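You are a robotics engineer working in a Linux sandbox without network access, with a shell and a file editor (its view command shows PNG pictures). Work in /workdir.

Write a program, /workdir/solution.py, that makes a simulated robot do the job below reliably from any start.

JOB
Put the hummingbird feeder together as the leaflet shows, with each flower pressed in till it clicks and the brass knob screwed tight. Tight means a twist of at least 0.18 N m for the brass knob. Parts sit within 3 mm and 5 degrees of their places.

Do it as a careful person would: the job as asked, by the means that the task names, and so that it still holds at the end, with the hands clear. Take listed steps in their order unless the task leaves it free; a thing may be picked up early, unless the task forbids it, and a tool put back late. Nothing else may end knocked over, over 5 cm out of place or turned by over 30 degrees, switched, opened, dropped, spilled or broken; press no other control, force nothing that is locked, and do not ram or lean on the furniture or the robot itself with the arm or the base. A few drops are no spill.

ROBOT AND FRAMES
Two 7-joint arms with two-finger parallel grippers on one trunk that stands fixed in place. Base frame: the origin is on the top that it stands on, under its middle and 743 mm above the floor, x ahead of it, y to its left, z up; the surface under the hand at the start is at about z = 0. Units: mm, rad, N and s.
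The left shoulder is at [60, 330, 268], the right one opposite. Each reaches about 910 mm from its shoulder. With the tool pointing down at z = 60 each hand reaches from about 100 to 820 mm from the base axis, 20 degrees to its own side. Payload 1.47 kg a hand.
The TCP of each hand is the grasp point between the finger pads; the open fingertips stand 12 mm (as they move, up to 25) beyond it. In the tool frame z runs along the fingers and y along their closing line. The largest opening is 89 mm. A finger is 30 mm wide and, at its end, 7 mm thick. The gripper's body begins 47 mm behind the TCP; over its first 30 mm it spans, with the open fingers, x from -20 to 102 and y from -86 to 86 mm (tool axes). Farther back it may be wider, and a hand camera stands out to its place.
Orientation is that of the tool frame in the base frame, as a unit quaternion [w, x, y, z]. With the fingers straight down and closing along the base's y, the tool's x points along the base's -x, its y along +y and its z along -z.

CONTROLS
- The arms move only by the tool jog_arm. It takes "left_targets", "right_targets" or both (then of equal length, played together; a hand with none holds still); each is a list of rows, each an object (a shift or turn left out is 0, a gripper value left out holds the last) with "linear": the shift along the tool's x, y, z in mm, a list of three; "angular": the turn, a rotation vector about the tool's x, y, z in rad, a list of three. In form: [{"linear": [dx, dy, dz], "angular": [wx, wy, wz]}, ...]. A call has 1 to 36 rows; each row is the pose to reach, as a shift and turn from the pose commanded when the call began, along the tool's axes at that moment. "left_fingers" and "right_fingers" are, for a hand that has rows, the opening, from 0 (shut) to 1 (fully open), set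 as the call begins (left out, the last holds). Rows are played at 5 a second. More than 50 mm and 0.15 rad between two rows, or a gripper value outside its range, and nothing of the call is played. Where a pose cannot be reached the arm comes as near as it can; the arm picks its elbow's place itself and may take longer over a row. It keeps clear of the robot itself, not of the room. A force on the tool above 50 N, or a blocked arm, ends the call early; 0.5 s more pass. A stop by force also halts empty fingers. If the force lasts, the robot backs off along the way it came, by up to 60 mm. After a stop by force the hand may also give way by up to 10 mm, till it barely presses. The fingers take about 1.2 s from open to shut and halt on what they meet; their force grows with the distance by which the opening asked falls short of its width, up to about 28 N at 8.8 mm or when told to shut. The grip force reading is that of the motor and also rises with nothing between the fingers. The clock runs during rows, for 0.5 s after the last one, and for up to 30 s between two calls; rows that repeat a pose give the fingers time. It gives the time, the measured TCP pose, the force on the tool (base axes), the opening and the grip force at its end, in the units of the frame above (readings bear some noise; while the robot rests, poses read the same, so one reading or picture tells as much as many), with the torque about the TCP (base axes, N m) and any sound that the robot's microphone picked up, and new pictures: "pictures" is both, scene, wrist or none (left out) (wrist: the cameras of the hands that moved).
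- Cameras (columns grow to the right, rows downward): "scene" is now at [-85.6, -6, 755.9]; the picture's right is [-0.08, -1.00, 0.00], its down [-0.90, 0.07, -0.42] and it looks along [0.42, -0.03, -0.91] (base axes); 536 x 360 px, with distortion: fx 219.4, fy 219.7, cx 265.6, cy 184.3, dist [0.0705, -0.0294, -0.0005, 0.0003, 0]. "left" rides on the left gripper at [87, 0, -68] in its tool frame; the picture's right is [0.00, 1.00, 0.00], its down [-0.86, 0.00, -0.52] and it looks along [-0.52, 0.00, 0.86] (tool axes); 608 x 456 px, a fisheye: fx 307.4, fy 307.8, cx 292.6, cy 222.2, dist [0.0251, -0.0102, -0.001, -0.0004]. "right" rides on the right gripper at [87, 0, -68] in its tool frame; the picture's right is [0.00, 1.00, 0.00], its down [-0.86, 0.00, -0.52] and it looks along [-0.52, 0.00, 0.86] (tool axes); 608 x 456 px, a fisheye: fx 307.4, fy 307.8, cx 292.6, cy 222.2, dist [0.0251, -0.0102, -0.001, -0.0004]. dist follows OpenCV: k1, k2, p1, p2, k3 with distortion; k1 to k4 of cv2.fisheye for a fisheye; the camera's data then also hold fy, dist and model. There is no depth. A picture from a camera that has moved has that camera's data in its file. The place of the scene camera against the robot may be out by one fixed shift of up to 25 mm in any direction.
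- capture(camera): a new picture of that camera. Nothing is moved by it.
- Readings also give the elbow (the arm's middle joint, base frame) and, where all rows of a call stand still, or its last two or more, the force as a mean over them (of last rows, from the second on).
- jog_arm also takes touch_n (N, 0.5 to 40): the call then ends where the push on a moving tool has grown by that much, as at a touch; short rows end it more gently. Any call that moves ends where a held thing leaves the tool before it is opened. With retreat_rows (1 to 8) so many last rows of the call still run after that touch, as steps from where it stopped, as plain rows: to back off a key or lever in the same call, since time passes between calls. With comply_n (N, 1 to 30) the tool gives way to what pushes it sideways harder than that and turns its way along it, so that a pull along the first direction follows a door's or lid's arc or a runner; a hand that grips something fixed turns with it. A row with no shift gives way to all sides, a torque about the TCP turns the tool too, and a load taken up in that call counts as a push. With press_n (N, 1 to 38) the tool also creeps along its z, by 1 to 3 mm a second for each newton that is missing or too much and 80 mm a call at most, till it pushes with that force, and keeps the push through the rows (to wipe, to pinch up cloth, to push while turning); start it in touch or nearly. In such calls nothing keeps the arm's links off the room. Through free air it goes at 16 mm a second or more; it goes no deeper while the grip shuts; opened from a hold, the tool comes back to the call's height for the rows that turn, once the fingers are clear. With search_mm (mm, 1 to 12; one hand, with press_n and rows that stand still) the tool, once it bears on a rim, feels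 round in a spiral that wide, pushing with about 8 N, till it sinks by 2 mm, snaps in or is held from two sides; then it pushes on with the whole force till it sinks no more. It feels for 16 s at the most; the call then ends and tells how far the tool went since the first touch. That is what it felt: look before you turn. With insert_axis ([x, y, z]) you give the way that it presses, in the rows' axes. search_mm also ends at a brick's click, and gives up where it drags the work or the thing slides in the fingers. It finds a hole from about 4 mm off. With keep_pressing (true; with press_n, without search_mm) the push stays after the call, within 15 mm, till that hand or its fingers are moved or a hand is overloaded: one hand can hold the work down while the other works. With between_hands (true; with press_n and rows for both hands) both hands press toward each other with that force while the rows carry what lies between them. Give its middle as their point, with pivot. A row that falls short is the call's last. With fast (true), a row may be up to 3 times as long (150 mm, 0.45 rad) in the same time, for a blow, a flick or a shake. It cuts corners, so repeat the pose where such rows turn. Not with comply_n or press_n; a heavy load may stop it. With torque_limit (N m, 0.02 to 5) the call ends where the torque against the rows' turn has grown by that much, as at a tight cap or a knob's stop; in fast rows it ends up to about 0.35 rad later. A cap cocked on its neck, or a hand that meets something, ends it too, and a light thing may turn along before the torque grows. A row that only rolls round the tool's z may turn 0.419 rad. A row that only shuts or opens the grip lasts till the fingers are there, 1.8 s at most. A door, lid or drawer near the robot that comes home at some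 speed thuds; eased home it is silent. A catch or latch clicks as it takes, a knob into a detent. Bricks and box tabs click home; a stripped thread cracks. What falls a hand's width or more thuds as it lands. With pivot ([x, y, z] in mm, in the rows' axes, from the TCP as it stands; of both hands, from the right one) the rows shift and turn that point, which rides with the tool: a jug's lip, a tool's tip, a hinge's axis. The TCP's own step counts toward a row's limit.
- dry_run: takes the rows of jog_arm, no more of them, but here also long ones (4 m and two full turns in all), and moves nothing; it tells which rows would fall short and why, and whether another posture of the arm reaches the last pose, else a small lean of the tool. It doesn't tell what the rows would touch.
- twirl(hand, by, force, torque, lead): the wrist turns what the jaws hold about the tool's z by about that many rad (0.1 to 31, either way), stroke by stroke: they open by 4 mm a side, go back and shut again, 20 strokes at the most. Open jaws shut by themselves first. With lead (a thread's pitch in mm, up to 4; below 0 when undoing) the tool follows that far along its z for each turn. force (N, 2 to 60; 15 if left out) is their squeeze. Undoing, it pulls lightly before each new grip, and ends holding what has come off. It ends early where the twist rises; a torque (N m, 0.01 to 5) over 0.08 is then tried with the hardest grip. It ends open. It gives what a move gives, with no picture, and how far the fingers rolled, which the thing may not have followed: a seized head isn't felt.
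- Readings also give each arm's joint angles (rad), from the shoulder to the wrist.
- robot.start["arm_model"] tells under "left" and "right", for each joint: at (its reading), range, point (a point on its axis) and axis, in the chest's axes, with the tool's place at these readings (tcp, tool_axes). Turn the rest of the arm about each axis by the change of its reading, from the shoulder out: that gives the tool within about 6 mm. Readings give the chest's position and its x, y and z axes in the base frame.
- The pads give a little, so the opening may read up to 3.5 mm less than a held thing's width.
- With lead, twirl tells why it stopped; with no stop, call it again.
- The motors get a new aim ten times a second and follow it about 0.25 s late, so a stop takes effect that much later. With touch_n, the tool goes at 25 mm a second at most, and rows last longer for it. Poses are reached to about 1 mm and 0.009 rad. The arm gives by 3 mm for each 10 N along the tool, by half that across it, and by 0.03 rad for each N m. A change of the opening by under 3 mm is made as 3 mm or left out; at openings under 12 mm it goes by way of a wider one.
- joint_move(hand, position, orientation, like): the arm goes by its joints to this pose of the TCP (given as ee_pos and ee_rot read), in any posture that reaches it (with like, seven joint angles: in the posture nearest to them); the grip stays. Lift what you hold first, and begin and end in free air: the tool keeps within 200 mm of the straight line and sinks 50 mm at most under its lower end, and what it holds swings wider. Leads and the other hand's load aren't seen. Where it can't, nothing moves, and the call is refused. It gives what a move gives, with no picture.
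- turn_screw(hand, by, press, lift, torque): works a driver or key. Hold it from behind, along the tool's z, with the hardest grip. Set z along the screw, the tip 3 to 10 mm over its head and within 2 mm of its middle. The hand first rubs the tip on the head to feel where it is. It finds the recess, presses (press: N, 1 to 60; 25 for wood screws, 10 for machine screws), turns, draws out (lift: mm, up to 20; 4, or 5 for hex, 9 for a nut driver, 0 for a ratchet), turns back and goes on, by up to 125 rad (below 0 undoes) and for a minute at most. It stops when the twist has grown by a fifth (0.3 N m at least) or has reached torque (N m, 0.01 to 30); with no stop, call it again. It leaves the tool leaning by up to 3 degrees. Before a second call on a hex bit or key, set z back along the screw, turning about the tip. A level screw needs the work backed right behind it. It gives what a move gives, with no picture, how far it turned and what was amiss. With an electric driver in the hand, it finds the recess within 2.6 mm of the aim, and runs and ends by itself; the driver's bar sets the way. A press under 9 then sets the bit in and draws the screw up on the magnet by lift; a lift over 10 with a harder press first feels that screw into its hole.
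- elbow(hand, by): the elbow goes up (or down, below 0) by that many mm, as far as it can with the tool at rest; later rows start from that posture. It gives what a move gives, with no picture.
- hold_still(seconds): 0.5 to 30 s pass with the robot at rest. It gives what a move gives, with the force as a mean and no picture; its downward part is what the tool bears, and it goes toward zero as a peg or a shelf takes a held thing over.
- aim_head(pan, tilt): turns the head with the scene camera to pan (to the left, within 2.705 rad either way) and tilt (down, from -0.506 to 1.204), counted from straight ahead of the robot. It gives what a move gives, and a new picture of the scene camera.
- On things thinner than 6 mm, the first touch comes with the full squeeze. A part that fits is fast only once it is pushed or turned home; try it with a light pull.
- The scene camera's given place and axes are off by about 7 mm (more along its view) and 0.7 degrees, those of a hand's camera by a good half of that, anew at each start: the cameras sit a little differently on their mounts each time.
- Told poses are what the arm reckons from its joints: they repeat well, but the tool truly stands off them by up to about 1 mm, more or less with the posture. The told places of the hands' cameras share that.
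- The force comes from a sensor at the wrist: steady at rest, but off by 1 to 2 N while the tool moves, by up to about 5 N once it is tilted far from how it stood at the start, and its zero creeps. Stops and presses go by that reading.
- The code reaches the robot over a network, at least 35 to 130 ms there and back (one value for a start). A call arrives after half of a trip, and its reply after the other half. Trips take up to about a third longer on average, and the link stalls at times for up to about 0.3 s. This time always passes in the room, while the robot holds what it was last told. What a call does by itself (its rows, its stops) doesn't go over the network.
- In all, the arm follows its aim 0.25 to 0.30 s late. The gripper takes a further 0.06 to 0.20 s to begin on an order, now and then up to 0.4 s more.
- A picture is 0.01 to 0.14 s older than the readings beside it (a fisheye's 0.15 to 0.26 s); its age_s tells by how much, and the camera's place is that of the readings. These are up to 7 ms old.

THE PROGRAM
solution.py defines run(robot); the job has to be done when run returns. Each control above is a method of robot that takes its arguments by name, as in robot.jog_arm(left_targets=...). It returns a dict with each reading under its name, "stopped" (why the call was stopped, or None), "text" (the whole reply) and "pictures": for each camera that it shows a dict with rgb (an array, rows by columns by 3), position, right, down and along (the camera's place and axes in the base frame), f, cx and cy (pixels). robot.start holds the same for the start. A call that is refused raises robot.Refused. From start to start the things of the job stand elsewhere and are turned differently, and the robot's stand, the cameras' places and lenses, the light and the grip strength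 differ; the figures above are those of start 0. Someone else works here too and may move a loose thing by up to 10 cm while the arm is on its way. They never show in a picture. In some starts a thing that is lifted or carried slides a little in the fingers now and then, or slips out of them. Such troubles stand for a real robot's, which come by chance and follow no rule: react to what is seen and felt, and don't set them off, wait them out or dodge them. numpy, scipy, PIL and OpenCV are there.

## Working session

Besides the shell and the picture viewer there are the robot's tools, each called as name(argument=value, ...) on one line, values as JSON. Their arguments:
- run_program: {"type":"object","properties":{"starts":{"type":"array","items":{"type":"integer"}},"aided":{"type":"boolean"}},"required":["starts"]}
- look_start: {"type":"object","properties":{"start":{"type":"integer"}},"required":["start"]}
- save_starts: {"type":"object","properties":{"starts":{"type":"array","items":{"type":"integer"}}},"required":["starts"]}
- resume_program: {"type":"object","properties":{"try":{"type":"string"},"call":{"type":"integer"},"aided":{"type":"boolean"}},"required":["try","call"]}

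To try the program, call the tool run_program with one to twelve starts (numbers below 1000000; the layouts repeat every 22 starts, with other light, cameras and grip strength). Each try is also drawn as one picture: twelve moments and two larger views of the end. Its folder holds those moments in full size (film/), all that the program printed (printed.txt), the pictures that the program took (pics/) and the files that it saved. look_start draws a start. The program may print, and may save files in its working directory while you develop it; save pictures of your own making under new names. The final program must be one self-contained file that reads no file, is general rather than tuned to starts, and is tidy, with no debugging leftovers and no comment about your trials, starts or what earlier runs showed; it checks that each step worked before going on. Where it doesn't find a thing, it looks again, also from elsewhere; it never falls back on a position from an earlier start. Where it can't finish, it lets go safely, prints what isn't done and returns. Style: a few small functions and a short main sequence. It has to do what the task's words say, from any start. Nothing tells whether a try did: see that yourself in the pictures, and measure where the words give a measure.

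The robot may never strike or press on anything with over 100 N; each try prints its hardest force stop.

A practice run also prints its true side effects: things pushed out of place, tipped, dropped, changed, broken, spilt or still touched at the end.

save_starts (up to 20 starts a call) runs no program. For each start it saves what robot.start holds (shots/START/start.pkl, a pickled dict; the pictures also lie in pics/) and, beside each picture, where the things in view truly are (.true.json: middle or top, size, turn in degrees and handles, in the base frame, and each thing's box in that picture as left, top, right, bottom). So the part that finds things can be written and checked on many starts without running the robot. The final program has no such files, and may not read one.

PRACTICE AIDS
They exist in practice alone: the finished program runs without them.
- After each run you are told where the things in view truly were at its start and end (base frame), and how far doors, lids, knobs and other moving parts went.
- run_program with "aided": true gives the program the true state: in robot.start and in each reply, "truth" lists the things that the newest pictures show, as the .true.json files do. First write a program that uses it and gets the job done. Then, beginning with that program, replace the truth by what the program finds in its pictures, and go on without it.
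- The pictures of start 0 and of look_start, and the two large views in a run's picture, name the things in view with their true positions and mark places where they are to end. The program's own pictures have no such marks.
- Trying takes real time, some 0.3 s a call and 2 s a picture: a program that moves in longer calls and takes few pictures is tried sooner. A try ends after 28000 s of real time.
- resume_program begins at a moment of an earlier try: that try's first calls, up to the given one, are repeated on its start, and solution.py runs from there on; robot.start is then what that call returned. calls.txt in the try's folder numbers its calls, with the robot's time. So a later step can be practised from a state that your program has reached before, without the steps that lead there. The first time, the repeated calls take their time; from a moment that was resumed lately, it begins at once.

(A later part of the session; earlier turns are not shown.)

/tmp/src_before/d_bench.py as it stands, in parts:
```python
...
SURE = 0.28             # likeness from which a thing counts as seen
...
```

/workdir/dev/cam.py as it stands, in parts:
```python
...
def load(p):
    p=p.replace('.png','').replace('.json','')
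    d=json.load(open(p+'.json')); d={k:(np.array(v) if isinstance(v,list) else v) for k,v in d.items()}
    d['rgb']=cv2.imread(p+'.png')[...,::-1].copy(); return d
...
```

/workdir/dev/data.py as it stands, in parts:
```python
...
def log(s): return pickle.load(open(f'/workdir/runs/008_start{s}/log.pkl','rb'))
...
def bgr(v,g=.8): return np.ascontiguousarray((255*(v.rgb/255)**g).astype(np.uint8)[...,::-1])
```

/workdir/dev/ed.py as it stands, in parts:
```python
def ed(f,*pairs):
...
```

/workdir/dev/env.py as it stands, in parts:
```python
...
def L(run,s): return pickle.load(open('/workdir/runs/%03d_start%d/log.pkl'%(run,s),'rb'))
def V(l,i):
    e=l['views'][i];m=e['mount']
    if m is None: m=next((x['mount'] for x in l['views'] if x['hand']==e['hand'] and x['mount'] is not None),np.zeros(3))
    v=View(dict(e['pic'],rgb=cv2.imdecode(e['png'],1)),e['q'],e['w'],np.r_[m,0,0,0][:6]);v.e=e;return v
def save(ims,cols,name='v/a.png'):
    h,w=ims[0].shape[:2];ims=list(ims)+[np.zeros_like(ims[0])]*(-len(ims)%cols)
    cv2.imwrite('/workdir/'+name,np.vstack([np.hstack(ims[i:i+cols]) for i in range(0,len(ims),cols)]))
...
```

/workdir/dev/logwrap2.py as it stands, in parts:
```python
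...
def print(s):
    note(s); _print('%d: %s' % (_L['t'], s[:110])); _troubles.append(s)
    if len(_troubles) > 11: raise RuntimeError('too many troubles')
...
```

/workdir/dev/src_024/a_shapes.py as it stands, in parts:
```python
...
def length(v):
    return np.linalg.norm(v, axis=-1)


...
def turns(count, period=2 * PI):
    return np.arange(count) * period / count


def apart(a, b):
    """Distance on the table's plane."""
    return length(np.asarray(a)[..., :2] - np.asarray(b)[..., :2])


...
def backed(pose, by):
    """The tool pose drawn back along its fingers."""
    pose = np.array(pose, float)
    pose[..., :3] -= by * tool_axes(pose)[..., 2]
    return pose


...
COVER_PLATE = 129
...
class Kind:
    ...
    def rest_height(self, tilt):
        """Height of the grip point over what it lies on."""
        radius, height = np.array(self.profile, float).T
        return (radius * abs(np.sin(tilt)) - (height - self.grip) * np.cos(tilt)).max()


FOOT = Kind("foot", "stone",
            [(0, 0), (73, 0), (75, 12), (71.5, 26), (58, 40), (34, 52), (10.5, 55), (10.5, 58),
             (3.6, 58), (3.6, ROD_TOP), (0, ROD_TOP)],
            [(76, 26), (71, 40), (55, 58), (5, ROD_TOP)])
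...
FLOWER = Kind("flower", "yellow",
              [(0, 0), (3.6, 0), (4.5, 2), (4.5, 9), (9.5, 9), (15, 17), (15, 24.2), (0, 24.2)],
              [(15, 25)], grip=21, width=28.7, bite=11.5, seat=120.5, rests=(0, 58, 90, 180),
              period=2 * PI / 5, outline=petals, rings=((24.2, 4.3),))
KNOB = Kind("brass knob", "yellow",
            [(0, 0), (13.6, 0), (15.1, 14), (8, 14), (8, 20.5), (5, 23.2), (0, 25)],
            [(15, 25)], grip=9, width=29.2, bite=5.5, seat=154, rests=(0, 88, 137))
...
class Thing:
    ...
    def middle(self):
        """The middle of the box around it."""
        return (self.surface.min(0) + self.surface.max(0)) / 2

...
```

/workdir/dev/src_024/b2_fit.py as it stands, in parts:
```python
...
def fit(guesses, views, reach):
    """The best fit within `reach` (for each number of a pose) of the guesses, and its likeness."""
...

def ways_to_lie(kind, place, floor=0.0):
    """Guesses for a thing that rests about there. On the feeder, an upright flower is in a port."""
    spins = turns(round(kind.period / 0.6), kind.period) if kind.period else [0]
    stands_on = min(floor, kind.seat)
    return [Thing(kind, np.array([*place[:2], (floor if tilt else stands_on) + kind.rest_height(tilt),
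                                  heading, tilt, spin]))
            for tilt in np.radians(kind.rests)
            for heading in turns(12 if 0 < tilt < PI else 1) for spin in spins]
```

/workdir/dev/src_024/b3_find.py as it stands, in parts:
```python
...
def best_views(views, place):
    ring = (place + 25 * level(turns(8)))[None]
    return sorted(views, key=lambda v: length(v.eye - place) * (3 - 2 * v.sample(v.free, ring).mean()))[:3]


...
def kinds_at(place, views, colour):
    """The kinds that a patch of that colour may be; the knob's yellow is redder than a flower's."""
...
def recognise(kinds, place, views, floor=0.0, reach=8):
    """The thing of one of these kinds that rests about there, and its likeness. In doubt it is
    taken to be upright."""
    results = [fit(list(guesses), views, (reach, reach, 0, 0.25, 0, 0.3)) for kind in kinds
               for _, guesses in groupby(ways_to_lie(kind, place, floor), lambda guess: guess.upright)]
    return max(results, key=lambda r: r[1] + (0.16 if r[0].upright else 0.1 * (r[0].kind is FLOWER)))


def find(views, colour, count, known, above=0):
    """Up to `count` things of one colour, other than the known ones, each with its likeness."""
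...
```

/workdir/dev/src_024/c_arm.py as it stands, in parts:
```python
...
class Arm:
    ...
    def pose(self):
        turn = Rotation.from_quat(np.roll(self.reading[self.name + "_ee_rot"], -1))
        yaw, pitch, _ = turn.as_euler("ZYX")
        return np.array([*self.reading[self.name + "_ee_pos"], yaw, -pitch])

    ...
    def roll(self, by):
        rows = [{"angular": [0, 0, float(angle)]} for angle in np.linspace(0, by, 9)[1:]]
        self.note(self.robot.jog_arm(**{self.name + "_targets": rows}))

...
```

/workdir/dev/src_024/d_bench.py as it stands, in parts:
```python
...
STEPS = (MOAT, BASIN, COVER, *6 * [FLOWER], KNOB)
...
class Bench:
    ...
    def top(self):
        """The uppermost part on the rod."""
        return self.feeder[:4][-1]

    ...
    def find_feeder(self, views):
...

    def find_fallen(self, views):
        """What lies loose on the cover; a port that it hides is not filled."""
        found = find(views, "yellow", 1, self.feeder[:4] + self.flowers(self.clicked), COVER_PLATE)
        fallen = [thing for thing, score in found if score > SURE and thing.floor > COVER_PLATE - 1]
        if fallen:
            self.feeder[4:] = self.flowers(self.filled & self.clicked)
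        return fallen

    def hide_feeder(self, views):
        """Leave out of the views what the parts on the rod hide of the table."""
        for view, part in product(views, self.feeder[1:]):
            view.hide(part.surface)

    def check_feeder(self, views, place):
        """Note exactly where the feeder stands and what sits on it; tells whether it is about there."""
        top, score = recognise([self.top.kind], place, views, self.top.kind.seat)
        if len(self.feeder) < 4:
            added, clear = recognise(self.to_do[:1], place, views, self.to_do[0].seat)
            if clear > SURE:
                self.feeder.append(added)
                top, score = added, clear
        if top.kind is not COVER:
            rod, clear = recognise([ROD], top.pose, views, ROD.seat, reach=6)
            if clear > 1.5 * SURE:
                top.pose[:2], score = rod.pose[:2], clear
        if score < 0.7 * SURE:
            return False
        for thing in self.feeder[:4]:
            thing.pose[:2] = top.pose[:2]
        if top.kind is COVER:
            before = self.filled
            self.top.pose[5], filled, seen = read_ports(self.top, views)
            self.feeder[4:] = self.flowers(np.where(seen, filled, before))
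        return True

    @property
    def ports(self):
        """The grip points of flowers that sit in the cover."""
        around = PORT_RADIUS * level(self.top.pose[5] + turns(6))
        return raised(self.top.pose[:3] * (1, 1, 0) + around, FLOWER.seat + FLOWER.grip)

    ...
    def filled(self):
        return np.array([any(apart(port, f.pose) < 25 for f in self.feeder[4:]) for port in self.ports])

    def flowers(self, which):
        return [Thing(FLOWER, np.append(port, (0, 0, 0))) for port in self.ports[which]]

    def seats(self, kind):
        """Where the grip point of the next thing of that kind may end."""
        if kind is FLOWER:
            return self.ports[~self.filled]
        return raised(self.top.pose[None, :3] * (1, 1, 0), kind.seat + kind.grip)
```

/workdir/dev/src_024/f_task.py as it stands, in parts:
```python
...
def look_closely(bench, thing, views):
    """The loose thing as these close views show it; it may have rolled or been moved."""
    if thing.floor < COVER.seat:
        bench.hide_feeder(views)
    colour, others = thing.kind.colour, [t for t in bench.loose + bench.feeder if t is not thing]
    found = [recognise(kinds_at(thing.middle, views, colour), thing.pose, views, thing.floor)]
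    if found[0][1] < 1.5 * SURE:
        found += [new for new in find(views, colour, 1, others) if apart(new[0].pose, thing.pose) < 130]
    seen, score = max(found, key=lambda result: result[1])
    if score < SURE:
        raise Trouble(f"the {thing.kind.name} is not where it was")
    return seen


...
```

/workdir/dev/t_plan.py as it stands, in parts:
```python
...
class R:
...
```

```bash
cd /workdir && W=170 dev/tr 24 3 "did not go into" 1 36 8; dev/lg 24 3 256 268 | cut -c1-150; cat dev/env.py; cat dev/t_surveys.py
```

```text
== 3
#653 r jm [296.4 280.3 105.1] err 0.6 dq [0. 0. -0. -0. 0. 0. 0.] w 40.2 
#654 r jm [312.7 322.2 105.] err 0.5 dq [0. 0.01 0. -0.01 -0. 0.01 0.] w 40.2 
#656 fit flower [310.25 320.62 21. 0.24 0. 0.22] 0.67 v [94] TRUE [309.0, 320.0, 13.0] tilt 0 yaw 117.0
#656 fit flower [309.15 315.31 14.84 1.39 1.01 0.4] 0.52 v [94] TRUE [309.0, 320.0, 13.0] tilt 0 yaw 117.0
#657 r 2 [310. 320.2 84.1] w 40.2 
#658 r 13 touch_n=4 [310.7 321. 35.4] w 40.2 
#659 r 1 fingers=0.0 [310.6 321. 35.2] w 28.7 
#660 r 4 [310.7 321.2 102.6] w 28.7 
#660 TOOK flower off [-0.58 0. 14.2]
#661 r jm [301.9 297. 120.9] err 0.6 dq [-0.01 0. 0.02 -0. -0.01 -0. 0.01] w 28.7 
#662 r jm [283.1 250. 157.6] err 0.5 dq [0.01 0. -0.01 -0. 0.01 -0. -0.] w 28.7 
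#663 r jm [255.6 178. 211.6] err 1.1 dq [0. 0. -0. 0. 0. 0. -0.] w 28.7 
#664 r jm [246.6 154.5 229.6] err 0.9 dq [-0. 0. 0. 0. -0. -0. 0.] w 28.7 
#665 r jm [258.8 10.9 229.9] err 0.9 dq [-0.03 0. 0.02 0. 0.01 -0. -0.01] w 28.7 
#666 r jm [240. -95.5 230.] err 0.2 dq [-0.02 0. 0.02 0. 0.01 -0. -0.01] w 28.7 
#667 r jm [221.8 -145.4 230.5] err 0.8 dq [-0.03 -0.01 0.02 0. 0.02 -0. -0.02] w 28.7 
#668 r jm [175.1 -226.2 229.8] err 0.5 dq [-0.04 0. 0.03 0. 0.02 -0. -0.03] w 28.7 
#669 r jm [175. -226.2 218.6] err 0.4 dq [-0.04 -0. 0.03 0. 0.02 -0. -0.03] w 28.7 
#671 fit cover [200.29 -184.62 144. 0.05 0. 0.] 0.47 v [95] TRUE [201.0, -183.0, 137.0] tilt 0 yaw 140.0
#671 SEAT goal [162.31 -152.9 155.7 -0.2 0.]
#672 r 4 [162.3 -152.9 218.7] w 28.7 
#673 r 3 [162.2 -153.9 175.9] w 28.7 
#674 r 14 touch_n=3 [162.7 -152.9 165.2] w 28.7 STOP8 touch 
#675 r 2 press_n=10 search_mm=4 [163. -151.1 164.4] F [-0.5 -1.5 7.8] w 28.7 went: [0.0, 1.0, -0.2]
#676 r 11 touch_n=10 [162.3 -151.9 215.6] w 28.7 
#677 r jm [162.5 -152. 230.] err 0.2 dq [-0.05 0. 0.04 -0. 0.03 0. -0.03] w 28.7 
#678 r jm [174. -209.8 230.2] err 0.8 dq [-0.04 0. 0.02 -0. 0.02 0. -0.03] w 28.0 
#679 r jm [173.2 -227.8 230.] err 0.6 dq [-0.02 0. 0.01 -0. 0.01 0. -0.01] w 28.0 
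#680 r jm [173.2 -227. 219.6] err 0.5 dq [-0.04 0. 0.02 -0. 0.02 -0. -0.02] w 28.0 
#682 fit cover [200.59 -185.33 144. -0.03 0. 0.17] 0.49 v [96] TRUE [201.0, -184.0, 137.0] tilt 0 yaw 135.0
#682 SEAT goal [165.53 -150.37 155.7 -0.2 0.]
#683 r 4 [165.8 -150.2 219.7] w 28.0 
#684 r 3 [164.7 -151.1 175.9] w 28.0 
#685 r 14 touch_n=3 [165.6 -150.3 164.6] w 28.0 STOP9 touch 
#686 r 2 press_n=10 search_mm=7 [167.8 -143.4 164.] F [-3.1 1.7 7.5] w 28.0 went: [1.7, 6.5, -0.2]
#687 r 12 touch_n=10 [167.5 -144.8 217.1] w 28.0 
#687 A step failed: the flower did not go into its seat.
#688 r jm [203. -62.3 217.2] err 0.3 dq [-0.04 0. 0.04 -0. 0.02 -0. -0.02] w 28.0 
#689 r jm [241.4 51.6 217.9] err 1.1 dq [-0.03 0. 0.03 -0.01 0.01 0. -0.01] w 28.0 
#690 r jm [262.2 139.9 216.9] err 0.7 dq [-0.06 0.01 0.06 -0. -0.01 -0. 0.01] w 28.0 
#691 r jm [274.3 205.9 132.7] err 0.4 dq [-0.03 0. 0.04 -0. -0.02 0. 0.02] w 28.0 
#692 r jm [279.1 239.2 90.4] err 0.4 dq [-0.02 0. 0.03 0. -0.02 -0. 0.01] w 28.0 
#693 r jm [300.4 294. 80.5] err 0.5 dq [-0.02 0. 0.03 -0. -0.03 -0. 0.01] w 28.0 
#694 r jm [310.5 320.7 75.3] err 0.3 dq [-0.02 0. 0.03 0. -0.03 -0. 0.01] w 28.0 
#696 r 8 touch_n=3 [310.9 321. 45.1] w 28.0 
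 380.1 #248 PLAN flower [485.99 20.03 21. -0.17 0. 0.5] left [526.83 -0.63 34.55 -0.88 0.] off [0. 0. 13.55] -> [488.55 -1.26 155.05 0. 0.] 
 382.2 #249 l 1 fingers=0.46 [248.2 445.5 305.] F [0.3 0. -0.3] w 40.9 
 384.2 #250 l jm [347.2 405.7 254.5] err 0.8 dq [0.04 0. -0.03 0. 0.04 -0. 0.01] w 40.9 
 385.5 #251 l jm [432.7 315. 204.2] err 1.1 dq [0.03 -0. -0.02 0. 0.08 -0. -0.04] w 40.9 
 387.7 #252 l jm [491.9 144.6 143.6] err 1.9 dq [-0.15 0. 0.15 -0. 0.03 0. -0.02] w 40.9 
 388.8 #253 l jm [485.4 20.8 104.9] err 1.0 dq [-0.03 0. 0.03 0. -0.01 -0. 0.01] w 40.9 
 389.9 #255 fit brass knob [483.17 26.93 9. -0.01 0. -0.18] 0.24 v [35] TRUE [150.0, -481.0, 13.0] tilt 0 yaw -29.0
 389.9 #255 fit brass knob [483.01 22.34 13.95 2.99 2.39 -0.13] 0.34 v [35] TRUE [150.0, -481.0, 13.0] tilt 0 yaw -29.0
 389.9 #255 fit flower [746.94 132.41 21. 0.05 0. 0.67] 0.06 v [35] TRUE [571.0, 173.0, 13.0] tilt 0 yaw -175.0
 389.9 #255 fit flower [749.52 132.27 15. 3.32 1.57 0.32] 0.37 v [35] TRUE [571.0, 173.0, 13.0] tilt 0 yaw -175.0
 389.9 #255 fit brass knob [761.36 142.06 9. -0.13 0. -0.18] 0.22 v [35] TRUE [150.0, -481.0, 13.0] tilt 0 yaw -29.0
 389.9 #255 fit brass knob [742.87 135.57 14.92 4.45 1.54 0.] 0.32 v [35] TRUE [150.0, -481.0, 13.0] tilt 0 yaw -29.0
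 389.9 #255 A step failed: the flower is not where it was.
exec(open('/workdir/dev/data.py').read())
import os,time
exec(src(*[f for f in ('src/a_shapes.py','src/b_view.py','src/b2_fit.py','src/b3_find.py','src/c_arm.py','src/d_bench.py','src/e_plan.py','src/f_task.py','dev/truth.py') if os.path.exists('/workdir/'+f)]))
SIDE=dict(left=1,right=-1)
np.set_printoptions(precision=2,suppress=True,linewidth=150)
def draw(v,things,half=None,size=300,centre=None):
    c=v.project(things[0].pose[:3] if centre is None else centre)
    P=[]
    for t in things:
        A=thing_axes(t.pose);P.append(v.project(outline(t.kind,(v.eye-t.pose[:3])@A)@A.T+t.pose[:3]))
    if half is None:
        q=P[0].reshape(-1,2);c=(q.max(0)+q.min(0))/2;half=np.ptp(q,axis=0).max()*.6
    k=size/2/half;M=np.array([[k,0,size/2-k*c[0]],[0,k,size/2-k*c[1]]])
    im=cv2.warpAffine(bgr(v),M,(size,size),flags=cv2.INTER_CUBIC)
    for p in np.vstack(P).mean(1): cv2.circle(im,tuple(np.int32(16*(p*k+M[:,2]))),10,(255,80,0),-1,cv2.LINE_AA,4)
    return im
def calibrated(s):
    d=log(s);V=views_of(d)
    m={h:find_mount([v for v,e in zip(V,d['log']) if e['hand']==h and e['tag']=='survey']) for h in SIDE}
    return d,views_of(d,m),m
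MOUNT_AX=np.array([[0,1,0],[-.8562,0,-.5167],[-.5167,0,.8562]]).T
M10=dict(left=np.array([-4.0,-3.0,.6]),right=np.array([-2.6,4.7,1.]))
def loadpic(p):
    p=p.replace('.png','');d=json.load(open(p+'.json')); d={k:(np.array(v) if isinstance(v,list) else v) for k,v in d.items()}
    d['rgb']=cv2.imread(p+'.png')[...,::-1].copy(); return d
def view_from(c,w,m):
    R=np.column_stack([c['right'],c['down'],c['along']])@MOUNT_AX.T;e=Rotation.from_matrix(R).as_euler('ZYX')
    return View(c,np.array([*(c['position']-R@(86.4,0,-67.6)),e[0],-e[1]]),w,m)
def old(run,i,h,w=88.8): return view_from(loadpic('/workdir/runs/%03d_start10/pics/%03d_%s'%(run,i,h)),w,M10[h])
def L(run,s): return pickle.load(open('/workdir/runs/%03d_start%d/log.pkl'%(run,s),'rb'))
def V(l,i):
    e=l['views'][i];m=e['mount']
    if m is None: m=next((x['mount'] for x in l['views'] if x['hand']==e['hand'] and x['mount'] is not None),np.zeros(3))
    v=View(dict(e['pic'],rgb=cv2.imdecode(e['png'],1)),e['q'],e['w'],np.r_[m,0,0,0][:6]);v.e=e;return v
def save(ims,cols,name='v/a.png'):
    h,w=ims[0].shape[:2];ims=list(ims)+[np.zeros_like(ims[0])]*(-len(ims)%cols)
    cv2.imwrite('/workdir/'+name,np.vstack([np.hstack(ims[i:i+cols]) for i in range(0,len(ims),cols)]))
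NM={k.name:n for n,k in NAMES.items()};KN={k.name:k for k in KINDS}
def true_of(e,k,c): return min((t for t in e['truth'] if t['name']==NM[k.name]),key=lambda t:length(t['centre']-c[:3]))
exec(open('/workdir/dev/t_plan.py').read().split("if __name__")[0])
part=int(sys.argv[1]);n=0
for f in sorted(sum((glob.glob('runs/%03d_*/log.pkl'%int(r)) for r in sys.argv[2:]),[])):
    l=pickle.load(open(f,'rb'));E=l['views']
    for high,g in groupby(range(len(E)),lambda i:E[i]['q'][2]>295 and E[i]['w']>80):
        g=list(g)
        if not high or len(g)<8 or len(g)>13:continue
        n+=1
        if n%2!=part:continue
        T=list({str(t['centre']):t for i in g for t in E[i]['truth']}.values());T=[t for t in T if t['name'] in NAMES]
        foot=next((t for t in T if t['name']=='feeder foot'),None) or next(t for t in T if t['centre'][2]>70)
        b=Bench(R(0));b.surveys=1;vs=[V(l,i) for i in g];b.look_round=lambda arm:[v for v in vs if v.e['hand']==arm.name]
        on=[k for k in (MOAT,BASIN,COVER) if any(NAMES[t['name']] is k and t['centre'][2]>70 for t in T)]
        if on:
            b.feeder=ways_to_lie(FOOT,foot['centre'])
            for k in STEPS[:STEPS.index(on[-1])+1]:b.feeder.append(Thing(k,np.array([*b.seats(k)[0],0,0,0])))
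            if k is COVER:
                b.top.pose[5]=np.radians(next(t['yaw'] for t in T if t['name']=='feeder cover'))
                m=np.array([any(length(p-t['centre'])<11 and t['tilt']<10 for t in T if t['name']=='feeder flower') for p in b.ports])
                b.clicked=m;b.feeder+=[Thing(FLOWER,np.append(p,(0,0,0))) for p in b.ports[m]]
        t0=time.time();o=''
        try:b.survey()
        except Trouble as e:o+=' TROUBLE %s'%e
        loose=list(b.loose)
        for t in T:
            k=NAMES[t['name']]
            if k is FOOT or t['centre'][2]>70 and (k not in(FLOWER,KNOB) or k is FLOWER and t['tilt']<10):continue
            c=[x for x in loose if apart(x.middle,t['centre'])<20]
            if not c:o+=' MISSING %s%s'%(k.name,t['centre']);continue
            x=c[0];loose.remove(x)
            if x.kind is not k or abs(np.degrees(x.pose[4])-t['tilt'])>15 or length(x.middle-t['centre'])>9 or t['centre'][2]>22:o+=' %s%s t%d AS %s%s t%d'%(k.name,t['centre'],t['tilt'],x.kind.name,x.middle.round(),np.degrees(x.pose[4]))
        o+=''.join(' EXTRA %s%s'%(x.kind.name,x.middle.round()) for x in loose)
        print(f[5:-8],g[0],'%.0fs'%(time.time()-t0),len(b.feeder),o,flush=True)
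```

```bash
cd /workdir && export OMP_NUM_THREADS=1 && cat > /tmp/a.py <<'EOF'
exec(open('/workdir/dev/env.py').read())
l=L(24,3)
save([bgr(V(l,i)) for i in (35,95,96,129)],2)
for i in (95,96):
    print([(t['name'],t['centre'],t['tilt'],t['yaw']) for t in l['views'][i]['truth'] if t['centre'][2]>120])
EOF
python /tmp/a.py
```

```text
[('feeder cover', [201.0, -183.0, 137.0], 0, 140.0), ('feeder flower', [173.0, -226.0, 196.0], 1, 36.0), ('feeder flower', [209.0, -134.0, 134.0], 0, 111.0), ('feeder flower', [239.0, -215.0, 134.0], 0, 145.0), ('feeder flower', [248.0, -166.0, 134.0], 0, -155.0), ('feeder flower', [192.0, -233.0, 134.0], 0, 111.0)]
[('feeder cover', [201.0, -184.0, 137.0], 0, 135.0), ('feeder flower', [171.0, -226.0, 197.0], 1, 20.0), ('feeder flower', [214.0, -136.0, 134.0], 0, 106.0), ('feeder flower', [237.0, -219.0, 134.0], 0, 140.0), ('feeder flower', [250.0, -171.0, 134.0], 0, -160.0), ('feeder flower', [189.0, -232.0, 134.0], 0, 106.0)]
```

View /workdir/v/a.png

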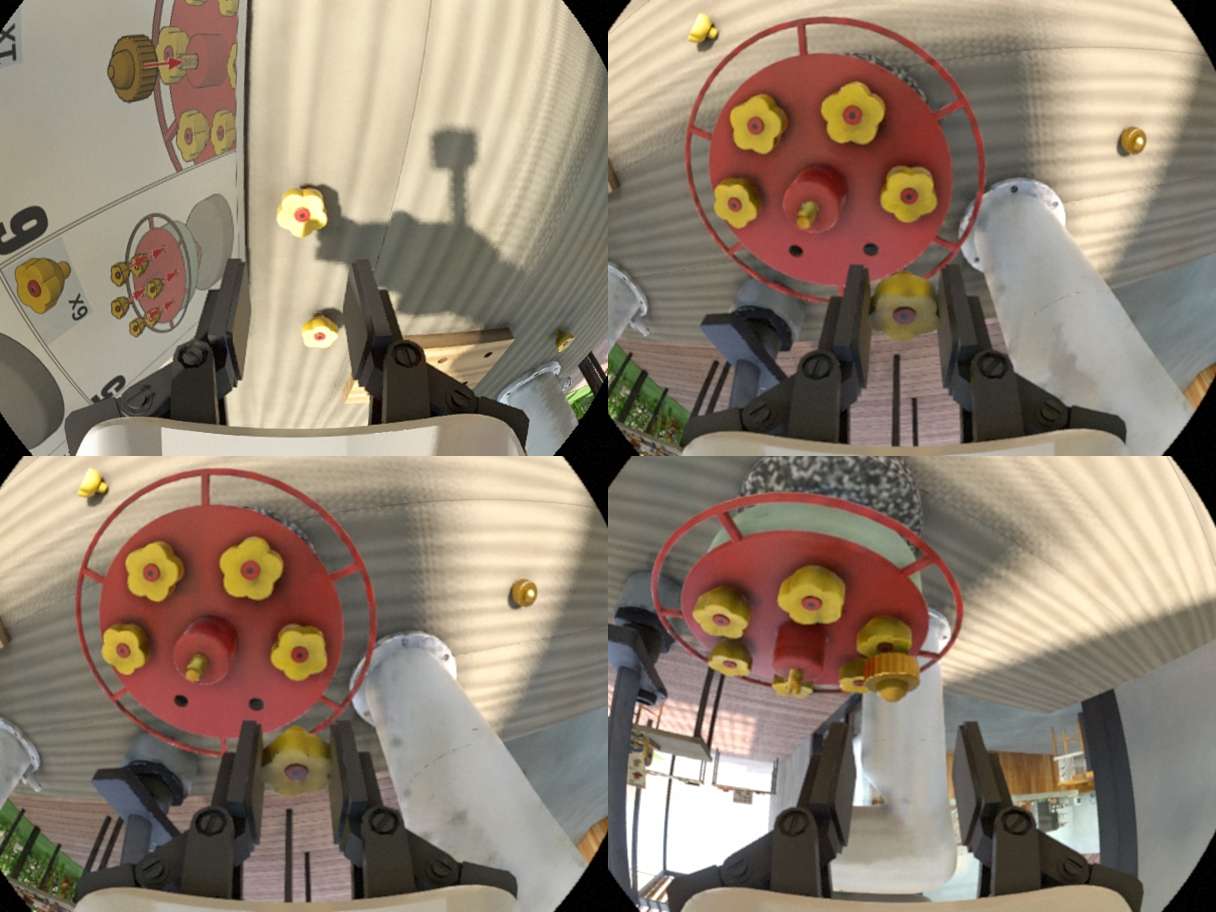

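```bash
cd /workdir && export OMP_NUM_THREADS=1 && cat > /tmp/e.py <<'EOF'
exec(open('dev/ed.py').read())
ed('src/b2_fit.py', ('def ways_to_lie', 'for tilt in np.radians(kind.rests)'), '''def ways_to_lie(kind, place, floor=0.0):
    """Guesses for a thing that rests about there."""
    spins = turns(round(kind.period / 0.6), kind.period) if kind.period else [0]
    return [Thing(kind, np.array([*place[:2], floor + kind.rest_height(tilt), heading, tilt, spin]))
            ''')
EOF
cat dev/ed.py; python /tmp/e.py; tail -12 src/b2_fit.py
cat > /tmp/k.py <<'EOF'
exec(open('/workdir/dev/env.py').read())
import re
part=int(sys.argv[1]);n=0
for f in sorted(glob.glob('runs/0[12][0489]_*/log.pkl')):
    if int(f[5:8])<18: continue
    n+=1
    if n%2!=part: continue
    l=pickle.load(open(f,'rb'));E=l['views'];nf=0
    for i,e in enumerate(E):
        if not(38<e['w']<44 and e['q'][2]<125 and not e['held'] and e['truth']): continue
        tip=backed(e['q'],-85)
        T=[t for t in e['truth'] if t['name'] in('brass knob','feeder flower')]
        if not T: continue
        t=min(T,key=lambda t:length(t['centre']-tip[:3]))
        if length(t['centre']-tip[:3])>25 or t['name']!='brass knob': continue
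        v=V(l,i);c=np.array(t['centre'],float)
        r=[recognise([k],c+(2,-2,0),[v]) for k in (FLOWER,KNOB)]
        b=[s+(0.16 if x.upright else 0.1*(x.kind is FLOWER)) for x,s in r]
        print(f[5:-8],i,t['name'],t['tilt'],[k.name for k in kinds_at(c,[v],'yellow')],'F %.2f K %.2f'%tuple(b),'WRONG'*int(b[0]>b[1]),flush=True)
EOF
(python /tmp/k.py 0 > /tmp/k0.txt 2>&1 &) ; timeout 200 python /tmp/k.py 1; sleep 3; cat /tmp/k0.txt
```

```text
def ed(f,*pairs):
    p='/workdir/'+f;s=open(p).read()
    for a,b in zip(pairs[::2],pairs[1::2]):
        if isinstance(a,tuple):
            i=s.index(a[0]);j=s.index(a[1],i+1) if a[1] else len(s);s=s[:i]+b+s[j:]
        else:
            assert s.count(a)==1,(f,a,s.count(a));s=s.replace(a,b)
    open(p,'w').write(s)
        guesses = [thing for thing, _ in results[:2 + len(results) // 4]]
    return results[0]


def ways_to_lie(kind, place, floor=0.0):
    """Guesses for a thing that rests about there."""
    spins = turns(round(kind.period / 0.6), kind.period) if kind.period else [0]
    return [Thing(kind, np.array([*place[:2], floor + kind.rest_height(tilt), heading, tilt, spin]))
            for tilt in np.radians(kind.rests)
            for heading in turns(12 if 0 < tilt < PI else 1) for spin in spins]


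018_start28 37 brass knob 0 ['brass knob'] F 0.41 K 0.68 
018_start28 49 brass knob 0 ['brass knob'] F 0.46 K 0.67 
018_start30 50 brass knob 0 ['brass knob'] F 0.39 K 0.61 
018_start33 56 brass knob 0 ['brass knob'] F 0.46 K 0.67 
018_start33 68 brass knob 0 ['brass knob'] F 0.40 K 0.66 
018_start46 38 brass knob 0 ['brass knob'] F 0.47 K 0.69 
018_start49 60 brass knob 0 ['brass knob'] F 0.50 K 0.66 
019_start42 55 brass knob 0 ['brass knob'] F 0.46 K 0.68 
019_start55 57 brass knob 0 ['brass knob'] F 0.44 K 0.64 
019_start57 55 brass knob 0 ['brass knob'] F 0.44 K 0.69 
019_start59 41 brass knob 0 ['brass knob'] F 0.43 K 0.69 
019_start61 49 brass knob 0 ['brass knob'] F 0.49 K 0.69 
019_start65 66 brass knob 0 ['brass knob'] F 0.44 K 0.66 
019_start65 67 brass knob 0 ['brass knob'] F 0.48 K 0.66 
020_start100 42 brass knob 0 ['brass knob'] F 0.50 K 0.65 
020_start100 43 brass knob 0 ['brass knob'] F 0.44 K 0.67 
020_start105 37 brass knob 0 ['brass knob'] F 0.52 K 0.65 
020_start112 38 brass knob 0 ['flower', 'brass knob'] F 0.45 K 0.65 
020_start115 48 brass knob 0 ['brass knob'] F 0.50 K 0.68 
020_start115 59 brass knob 0 ['brass knob'] F 0.46 K 0.69 
020_start54 38 brass knob 0 ['brass knob'] F 0.47 K 0.63 
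020_start58 62 brass knob 0 ['brass knob'] F 0.42 K 0.66 
020_start58 74 brass knob 0 ['brass knob'] F 0.43 K 0.67 
024_start18 87 brass knob 0 ['brass knob'] F 0.41 K 0.65 
018_start29 37 brass knob 0 ['brass knob'] F 0.44 K 0.68 
018_start32 38 brass knob 0 ['brass knob'] F 0.47 K 0.66 
018_start40 37 brass knob 0 ['brass knob'] F 0.40 K 0.60 
018_start45 37 brass knob 0 ['brass knob'] F 0.48 K 0.67 
018_start48 59 brass knob 0 ['brass knob'] F 0.43 K 0.67 
018_start48 60 brass knob 0 ['brass knob'] F 0.47 K 0.66 
018_start52 62 brass knob 0 ['brass knob'] F 0.39 K 0.65 
019_start56 52 brass knob 0 ['brass knob'] F 0.45 K 0.64 
019_start56 53 brass knob 0 ['brass knob'] F 0.47 K 0.64 
019_start58 63 brass knob 0 ['brass knob'] F 0.45 K 0.66 
019_start60 56 brass knob 0 ['brass knob'] F 0.43 K 0.67 
019_start63 49 brass knob 0 ['brass knob'] F 0.44 K 0.72 
019_start75 50 brass knob 0 ['brass knob'] F 0.48 K 0.68 
020_start103 41 brass knob 0 ['flower', 'brass knob'] F 0.40 K 0.64 
020_start108 54 brass knob 0 ['brass knob'] F 0.50 K 0.68 
020_start114 33 brass knob 0 ['flower', 'brass knob'] F 0.45 K 0.65 
020_start114 76 brass knob 0 ['flower', 'brass knob'] F 0.42 K 0.69 
020_start114 77 brass knob 0 ['brass knob'] F 0.44 K 0.65 
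020_start114 88 brass knob 0 ['brass knob'] F 0.48 K 0.65 
020_start119 49 brass knob 0 ['brass knob'] F 0.42 K 0.63 
020_start55 57 brass knob 0 ['brass knob'] F 0.43 K 0.64 
020_start65 50 brass knob 0 ['brass knob'] F 0.41 K 0.63 
020_start65 51 brass knob 0 ['brass knob'] F 0.45 K 0.68 
024_start3 115 brass knob 0 ['flower', 'brass knob'] F 0.45 K 0.64 
024_start3 116 brass knob 0 ['brass knob'] F 0.48 K 0.64 
```

```bash
cd /workdir && export OMP_NUM_THREADS=1 && cat > /tmp/e.py <<'EOF'
exec(open('dev/ed.py').read())
ed('src/d_bench.py', ('    def find_fallen', '    def hide_feeder'), '''    def find_fallen(self, views):
        """What lies loose on the cover and not in a port; a port that it hides is not filled."""
        for thing, score in find(views, "yellow", 1, self.feeder[:4] + self.flowers(self.clicked), COVER_PLATE):
            in_port = thing.kind is FLOWER and thing.upright and apart(self.ports, thing.pose).min() < 10
            if score > SURE and not in_port:
                self.feeder[4:] = self.flowers(self.filled & self.clicked)
                return [thing]
        return []

''')
ed('src/d_bench.py', '''        for thing, score in find(views, "yellow", 1, self.feeder[:4] + self.flowers(self.clicked), COVER_PLATE):
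''','''        fitted = self.feeder[:4] + self.flowers(self.clicked)
        for thing, score in find(views, "yellow", 1, fitted, COVER_PLATE):
''')
ed('src/f_task.py', '''    found = [recognise(kinds_at(thing.middle, views, colour), thing.pose, views, thing.floor)]
''','''    kinds = {thing.kind, *kinds_at(thing.middle, views, colour)}
    found = [recognise(kinds, thing.pose, views, thing.floor)]
''', '''            return True
        arm.roll(''','''            return True
        if arm.opening < KNOB.width - 5:
            return False
        arm.roll(''')
EOF
python /tmp/e.py
cat > dev/t_fallen.py <<'EOF'
exec(open('/workdir/dev/t_plan.py').read().split("if __name__")[0])
part=int(sys.argv[1]);n=0
for f in sorted(sum((glob.glob('runs/%03d_*/log.pkl'%int(r)) for r in sys.argv[2:]),[])):
    l=pickle.load(open(f,'rb'));E=l['views']
    for high,g in groupby(range(len(E)),lambda i:E[i]['q'][2]>295 and E[i]['w']>80):
        g=list(g)
        if not high or len(g)<8 or len(g)>13:continue
        T=list({str(t['centre']):t for i in g for t in E[i]['truth']}.values());T=[t for t in T if t['name'] in NAMES]
        c=[t for t in T if t['name']=='feeder cover' and t['centre'][2]>70]
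        if not c: continue
        n+=1
        if n%2!=part:continue
        b=Bench(R(0));vs=[V(l,i) for i in g]
        b.feeder=ways_to_lie(FOOT,c[0]['centre'])
        for k in STEPS[:3]:b.feeder.append(Thing(k,np.array([*b.seats(k)[0],0,0,0])))
        b.top.pose[5]=np.radians(c[0]['yaw'])
        m=np.array([any(apart(p,t['centre'])<4 and 130<t['centre'][2]<137 and t['tilt']<10 for t in T if t['name']=='feeder flower') for p in b.ports])
        b.clicked=m.copy();b.feeder+=b.flowers(m)
        S=[t for t in T if NAMES[t['name']] in(FLOWER,KNOB) and t['centre'][2]>70 and not any(apart(p,t['centre'])<4 for p in b.ports[m])]
        if not S and m.any(): b.clicked[np.argmax(m)]=False
        b.find_feeder(vs);t0=time.time();r=b.find_fallen(vs)
        print(f[5:-8],g[0],m.sum(),b.filled.sum(),'%.0fs'%(time.time()-t0),[(t['name'][-6:],t['centre'],t['tilt']) for t in S],'->',[(x.kind.name,x.middle.round(),round(np.degrees(x.pose[4]))) for x in r],flush=True)
EOF
(python dev/t_fallen.py 0 24 > /tmp/k0.txt 2>&1 &) ; timeout 400 python dev/t_fallen.py 1 24; sleep 3; cat /tmp/k0.txt
```

```text
024_start0 21 0 0 1s [] -> []
024_start0 55 3 2 6s [] -> [('flower', array([139., -45., 144.]), 58)]
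024_start16 22 0 0 5s [('flower', [219.0, -211.0, 143.0], 0)] -> [('flower', array([ 218., -211.,  141.]), 0)]
024_start16 48 0 0 1s [] -> []
024_start16 80 2 2 1s [('flower', [212.0, -206.0, 140.0], 58)] -> []
024_start16 108 3 3 6s [('flower', [212.0, -206.0, 140.0], 58)] -> [('flower', array([ 209., -203.,  143.]), 58)]
024_start18 32 0 0 6s [('flower', [415.0, -191.0, 140.0], 58)] -> [('flower', array([ 411., -191.,  144.]), 58)]
024_start18 65 3 2 6s [] -> [('flower', array([ 454., -120.,  143.]), 58)]
024_start18 102 6 6 3s [('s knob', [461.0, -202.0, 136.0], 159)] -> []
024_start3 36 1 0 5s [] -> [('flower', array([ 248., -171.,  144.]), 58)]
024_start3 64 2 2 6s [('flower', [153.0, -182.0, 143.0], 0)] -> [('flower', array([ 155., -182.,  141.]), 0)]
024_start3 97 4 3 6s [] -> [('flower', array([ 181., -230.,  144.]), 58)]
024_start7 21 0 0 6s [('flower', [314.0, -186.0, 141.0], 83)] -> [('flower', array([ 309., -176.,  143.]), 58)]
024_start7 55 2 1 3s [] -> [('brass knob', array([ 395., -233.,  142.]), 0)]
024_start7 83 3 3 8s [] -> []
024_start9 21 0 0 6s [('flower', [327.0, -309.0, 143.0], 0)] -> [('flower', array([ 328., -308.,  141.]), 0)]
024_start9 47 0 1 6s [('flower', [363.0, -237.0, 143.0], 0)] -> []
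024_start9 80 2 1 6s [] -> [('flower', array([ 293., -295.,  143.]), 58)]
024_start0 36 1 0 6s [] -> [('flower', array([139., -45., 144.]), 58)]
024_start0 73 5 4 6s [] -> [('flower', array([186., -68., 144.]), 58)]
024_start16 35 0 0 6s [('flower', [241.0, -148.0, 139.0], 53)] -> [('flower', array([ 237., -151.,  143.]), 58)]
024_start16 67 2 2 6s [('flower', [212.0, -206.0, 140.0], 58)] -> [('flower', array([ 208., -203.,  143.]), 58)]
024_start16 95 3 3 6s [('flower', [212.0, -207.0, 140.0], 58)] -> [('flower', array([ 208., -205.,  143.]), 58)]
024_start16 121 3 3 1s [('flower', [212.0, -207.0, 140.0], 58)] -> []
024_start18 47 1 0 6s [] -> [('flower', array([ 360., -154.,  144.]), 58)]
024_start18 89 6 6 3s [('s knob', [459.0, -204.0, 136.0], 156)] -> []
024_start3 21 0 0 6s [('flower', [261.0, -136.0, 139.0], 65)] -> [('flower', array([ 263., -133.,  144.]), 58)]
024_start3 48 1 0 6s [] -> [('flower', array([ 247., -167.,  143.]), 58)]
024_start3 75 2 2 6s [('flower', [149.0, -169.0, 140.0], 58)] -> [('flower', array([ 148., -166.,  144.]), 58)]
024_start3 118 6 6 1s [('s knob', [223.0, -232.0, 157.0], 2)] -> []
024_start7 37 0 0 11s [] -> []
024_start7 67 2 1 6s [] -> [('flower', array([ 397., -234.,  144.]), 58)]
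024_start7 100 3 3 6s [('flower', [274.0, -254.0, 139.0], 71)] -> [('flower', array([ 271., -261.,  143.]), 58)]
024_start9 34 0 1 6s [('flower', [363.0, -237.0, 143.0], 0)] -> []
024_start9 61 0 0 1s [] -> []
024_start9 110 6 6 3s [('s knob', [337.0, -329.0, 137.0], 162)] -> [('brass knob', array([ 340., -330.,  142.]), 0)]
```

```bash
cd /workdir && export OMP_NUM_THREADS=1 && python - <<'EOF'
s=open('/workdir/dev/t_fallen.py').read()
i=s.index("        b.find_feeder(vs)")
open('/tmp/tf.py','w').write(s[:i]+'''        b.find_feeder(vs)
        for x,sc in find(vs,"yellow",1,b.feeder[:4]+b.flowers(b.clicked),COVER_PLATE):
            p=np.argmin(apart(b.ports,x.pose));y,s2=fit(b.flowers([p]),best_views(vs,b.ports[p]),(6,6,2,0,0,0.6))
            print(f[5:-8],g[0],[(t['name'][-6:],t['centre'],t['tilt']) for t in S],'->',x.kind.name,round(np.degrees(x.pose[4])),'%.2f seated %.2f diff %.2f d %.0f'%(sc,s2,sc-s2,apart(b.ports,x.middle).min()),'clicked' if b.clicked[p] else '',b.filled[p],flush=True)
''')
EOF
(python /tmp/tf.py 0 24 > /tmp/k0.txt 2>&1 &) ; timeout 400 python /tmp/tf.py 1 24; sleep 5; cat /tmp/k0.txt
```

```text
024_start0 55 [] -> flower 58 0.45 seated 0.63 diff -0.18 d 5  True
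024_start16 22 [('flower', [219.0, -211.0, 143.0], 0)] -> flower 0 0.54 seated 0.13 diff 0.41 d 23  False
024_start16 108 [('flower', [212.0, -206.0, 140.0], 58)] -> flower 58 0.39 seated 0.06 diff 0.34 d 18  False
024_start18 32 [('flower', [415.0, -191.0, 140.0], 58)] -> flower 58 0.39 seated 0.15 diff 0.25 d 11  True
024_start18 65 [] -> flower 58 0.35 seated 0.59 diff -0.24 d 4  True
024_start18 102 [('s knob', [461.0, -202.0, 136.0], 159)] -> brass knob 0 0.26 seated 0.65 diff -0.39 d 37 clicked True
024_start3 36 [] -> flower 58 0.47 seated 0.59 diff -0.13 d 4  True
024_start3 64 [('flower', [153.0, -182.0, 143.0], 0)] -> flower 0 0.57 seated 0.14 diff 0.43 d 18  True
024_start3 97 [] -> flower 58 0.30 seated 0.49 diff -0.19 d 1  True
024_start7 21 [('flower', [314.0, -186.0, 141.0], 83)] -> flower 58 0.32 seated 0.18 diff 0.14 d 41  False
024_start7 55 [] -> brass knob 0 0.41 seated 0.44 diff -0.04 d 3  True
024_start7 83 [] -> flower 0 0.41 seated 0.52 diff -0.11 d 7  True
024_start9 21 [('flower', [327.0, -309.0, 143.0], 0)] -> flower 0 0.51 seated 0.14 diff 0.37 d 28  False
024_start9 47 [('flower', [363.0, -237.0, 143.0], 0)] -> flower 0 0.58 seated 0.45 diff 0.13 d 9  True
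024_start9 80 [] -> flower 58 0.37 seated 0.57 diff -0.20 d 5  True
024_start0 36 [] -> flower 58 0.42 seated 0.61 diff -0.20 d 4  True
024_start0 73 [] -> flower 58 0.48 seated 0.60 diff -0.12 d 4  True
024_start16 35 [('flower', [241.0, -148.0, 139.0], 53)] -> flower 58 0.46 seated 0.13 diff 0.33 d 10  True
024_start16 67 [('flower', [212.0, -206.0, 140.0], 58)] -> flower 58 0.39 seated 0.08 diff 0.31 d 18  False
024_start16 95 [('flower', [212.0, -207.0, 140.0], 58)] -> flower 58 0.40 seated 0.08 diff 0.31 d 19  False
024_start18 47 [] -> flower 58 0.44 seated 0.60 diff -0.16 d 2  True
024_start18 89 [('s knob', [459.0, -204.0, 136.0], 156)] -> brass knob 0 0.23 seated 0.57 diff -0.35 d 38 clicked True
024_start3 21 [('flower', [261.0, -136.0, 139.0], 65)] -> flower 58 0.47 seated 0.15 diff 0.32 d 35  False
024_start3 48 [] -> flower 58 0.45 seated 0.62 diff -0.17 d 3  True
024_start3 75 [('flower', [149.0, -169.0, 140.0], 58)] -> flower 58 0.46 seated 0.14 diff 0.32 d 21  False
024_start7 37 [] -> flower 58 0.21 seated 0.17 diff 0.05 d 26  False
024_start7 67 [] -> flower 58 0.40 seated 0.50 diff -0.11 d 3  True
024_start7 100 [('flower', [274.0, -254.0, 139.0], 71)] -> flower 58 0.30 seated 0.17 diff 0.14 d 33  False
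024_start9 34 [('flower', [363.0, -237.0, 143.0], 0)] -> flower 0 0.64 seated 0.40 diff 0.24 d 10  True
024_start9 110 [('s knob', [337.0, -329.0, 137.0], 162)] -> brass knob 0 0.32 seated 0.68 diff -0.36 d 39 clicked True
```

```bash
cd /workdir && export OMP_NUM_THREADS=1 && cat > /tmp/e.py <<'EOF'
exec(open('dev/ed.py').read())
ed('src/d_bench.py', ('    def find_fallen', '    def hide_feeder'), '''    def find_fallen(self, views):
        """What lies loose on the cover rather than in a port; a port that it hides is not filled."""
        fitted = self.feeder[:4] + self.flowers(self.clicked)
        for thing, score in find(views, "yellow", 1, fitted, COVER_PLATE):
            seated, near = self.flowers(apart(self.ports, thing.pose) < 20), best_views(views, thing.middle)
            if score > SURE and not (seated and fit(seated, near, (6, 6, 2, 0, 0, 0.6))[1] > score - 0.05):
                self.feeder[4:] = self.flowers(self.filled & self.clicked)
                return [thing]
        return []

''')
EOF
python /tmp/e.py; (python dev/t_fallen.py 0 24 > /tmp/k0.txt 2>&1 &) ; timeout 400 python dev/t_fallen.py 1 24 | cut -c1-150; sleep 5; cut -c1-150 /tmp/k0.txt; dev/build.sh; awk 'length>110' solution.py; python dev/names.py
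```

```text
024_start0 21 0 0 1s [] -> []
024_start0 55 3 3 6s [] -> []
024_start16 22 0 0 6s [('flower', [219.0, -211.0, 143.0], 0)] -> [('flower', array([ 218., -211.,  141.]), 0)]
024_start16 48 0 0 1s [] -> []
024_start16 80 2 2 1s [('flower', [212.0, -206.0, 140.0], 58)] -> []
024_start16 108 3 3 6s [('flower', [212.0, -206.0, 140.0], 58)] -> [('flower', array([ 209., -203.,  143.]), 58)]
024_start18 32 0 0 6s [('flower', [415.0, -191.0, 140.0], 58)] -> [('flower', array([ 411., -191.,  144.]), 58)]
024_start18 65 3 3 6s [] -> []
024_start18 102 6 6 3s [('s knob', [461.0, -202.0, 136.0], 159)] -> []
024_start3 36 1 1 6s [] -> []
024_start3 64 2 2 6s [('flower', [153.0, -182.0, 143.0], 0)] -> [('flower', array([ 155., -182.,  141.]), 0)]
024_start3 97 4 4 6s [] -> []
024_start7 21 0 0 6s [('flower', [314.0, -186.0, 141.0], 83)] -> [('flower', array([ 309., -176.,  143.]), 58)]
024_start7 55 2 2 3s [] -> []
024_start7 83 3 3 8s [] -> []
024_start9 21 0 0 6s [('flower', [327.0, -309.0, 143.0], 0)] -> [('flower', array([ 328., -308.,  141.]), 0)]
024_start9 47 0 0 6s [('flower', [363.0, -237.0, 143.0], 0)] -> [('flower', array([ 365., -237.,  141.]), 0)]
024_start9 80 2 2 6s [] -> []
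024_start0 36 1 1 6s [] -> []
024_start0 73 5 5 6s [] -> []
024_start16 35 0 0 6s [('flower', [241.0, -148.0, 139.0], 53)] -> [('flower', array([ 237., -151.,  143.]), 58)]
024_start16 67 2 2 6s [('flower', [212.0, -206.0, 140.0], 58)] -> [('flower', array([ 208., -203.,  143.]), 58)]
024_start16 95 3 3 5s [('flower', [212.0, -207.0, 140.0], 58)] -> [('flower', array([ 208., -205.,  143.]), 58)]
024_start16 121 3 3 1s [('flower', [212.0, -207.0, 140.0], 58)] -> []
024_start18 47 1 1 6s [] -> []
024_start18 89 6 6 3s [('s knob', [459.0, -204.0, 136.0], 156)] -> []
024_start3 21 0 0 6s [('flower', [261.0, -136.0, 139.0], 65)] -> [('flower', array([ 263., -133.,  144.]), 58)]
024_start3 48 1 1 6s [] -> []
024_start3 75 2 2 6s [('flower', [149.0, -169.0, 140.0], 58)] -> [('flower', array([ 148., -166.,  144.]), 58)]
024_start3 118 6 6 1s [('s knob', [223.0, -232.0, 157.0], 2)] -> []
024_start7 37 0 0 11s [] -> []
024_start7 67 2 2 6s [] -> []
024_start7 100 3 3 5s [('flower', [274.0, -254.0, 139.0], 71)] -> [('flower', array([ 271., -261.,  143.]), 58)]
024_start9 34 0 0 6s [('flower', [363.0, -237.0, 143.0], 0)] -> [('flower', array([ 365., -237.,  141.]), 0)]
024_start9 61 0 0 1s [] -> []
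024_start9 110 6 6 3s [('s knob', [337.0, -329.0, 137.0], 162)] -> [('brass knob', array([ 340., -330.,  142.]), 0)]
1464 solution.py
UNDEFINED top self
unused: ['run']
```

```bash
cd /workdir && rm -rf dev/src_025 && cp -r src dev/src_025 && cp solution.py dev/final_025.py && tail -5 solution.py
```

```text
        if not bench.to_do or bench.surveys > 10:
            break
        attempt(next_step, bench, robot)
    attempt(withdraw, bench, robot)
    print("Not done: " + ", ".join(kind.name for kind in bench.to_do) if bench.to_do else "Done.")
```

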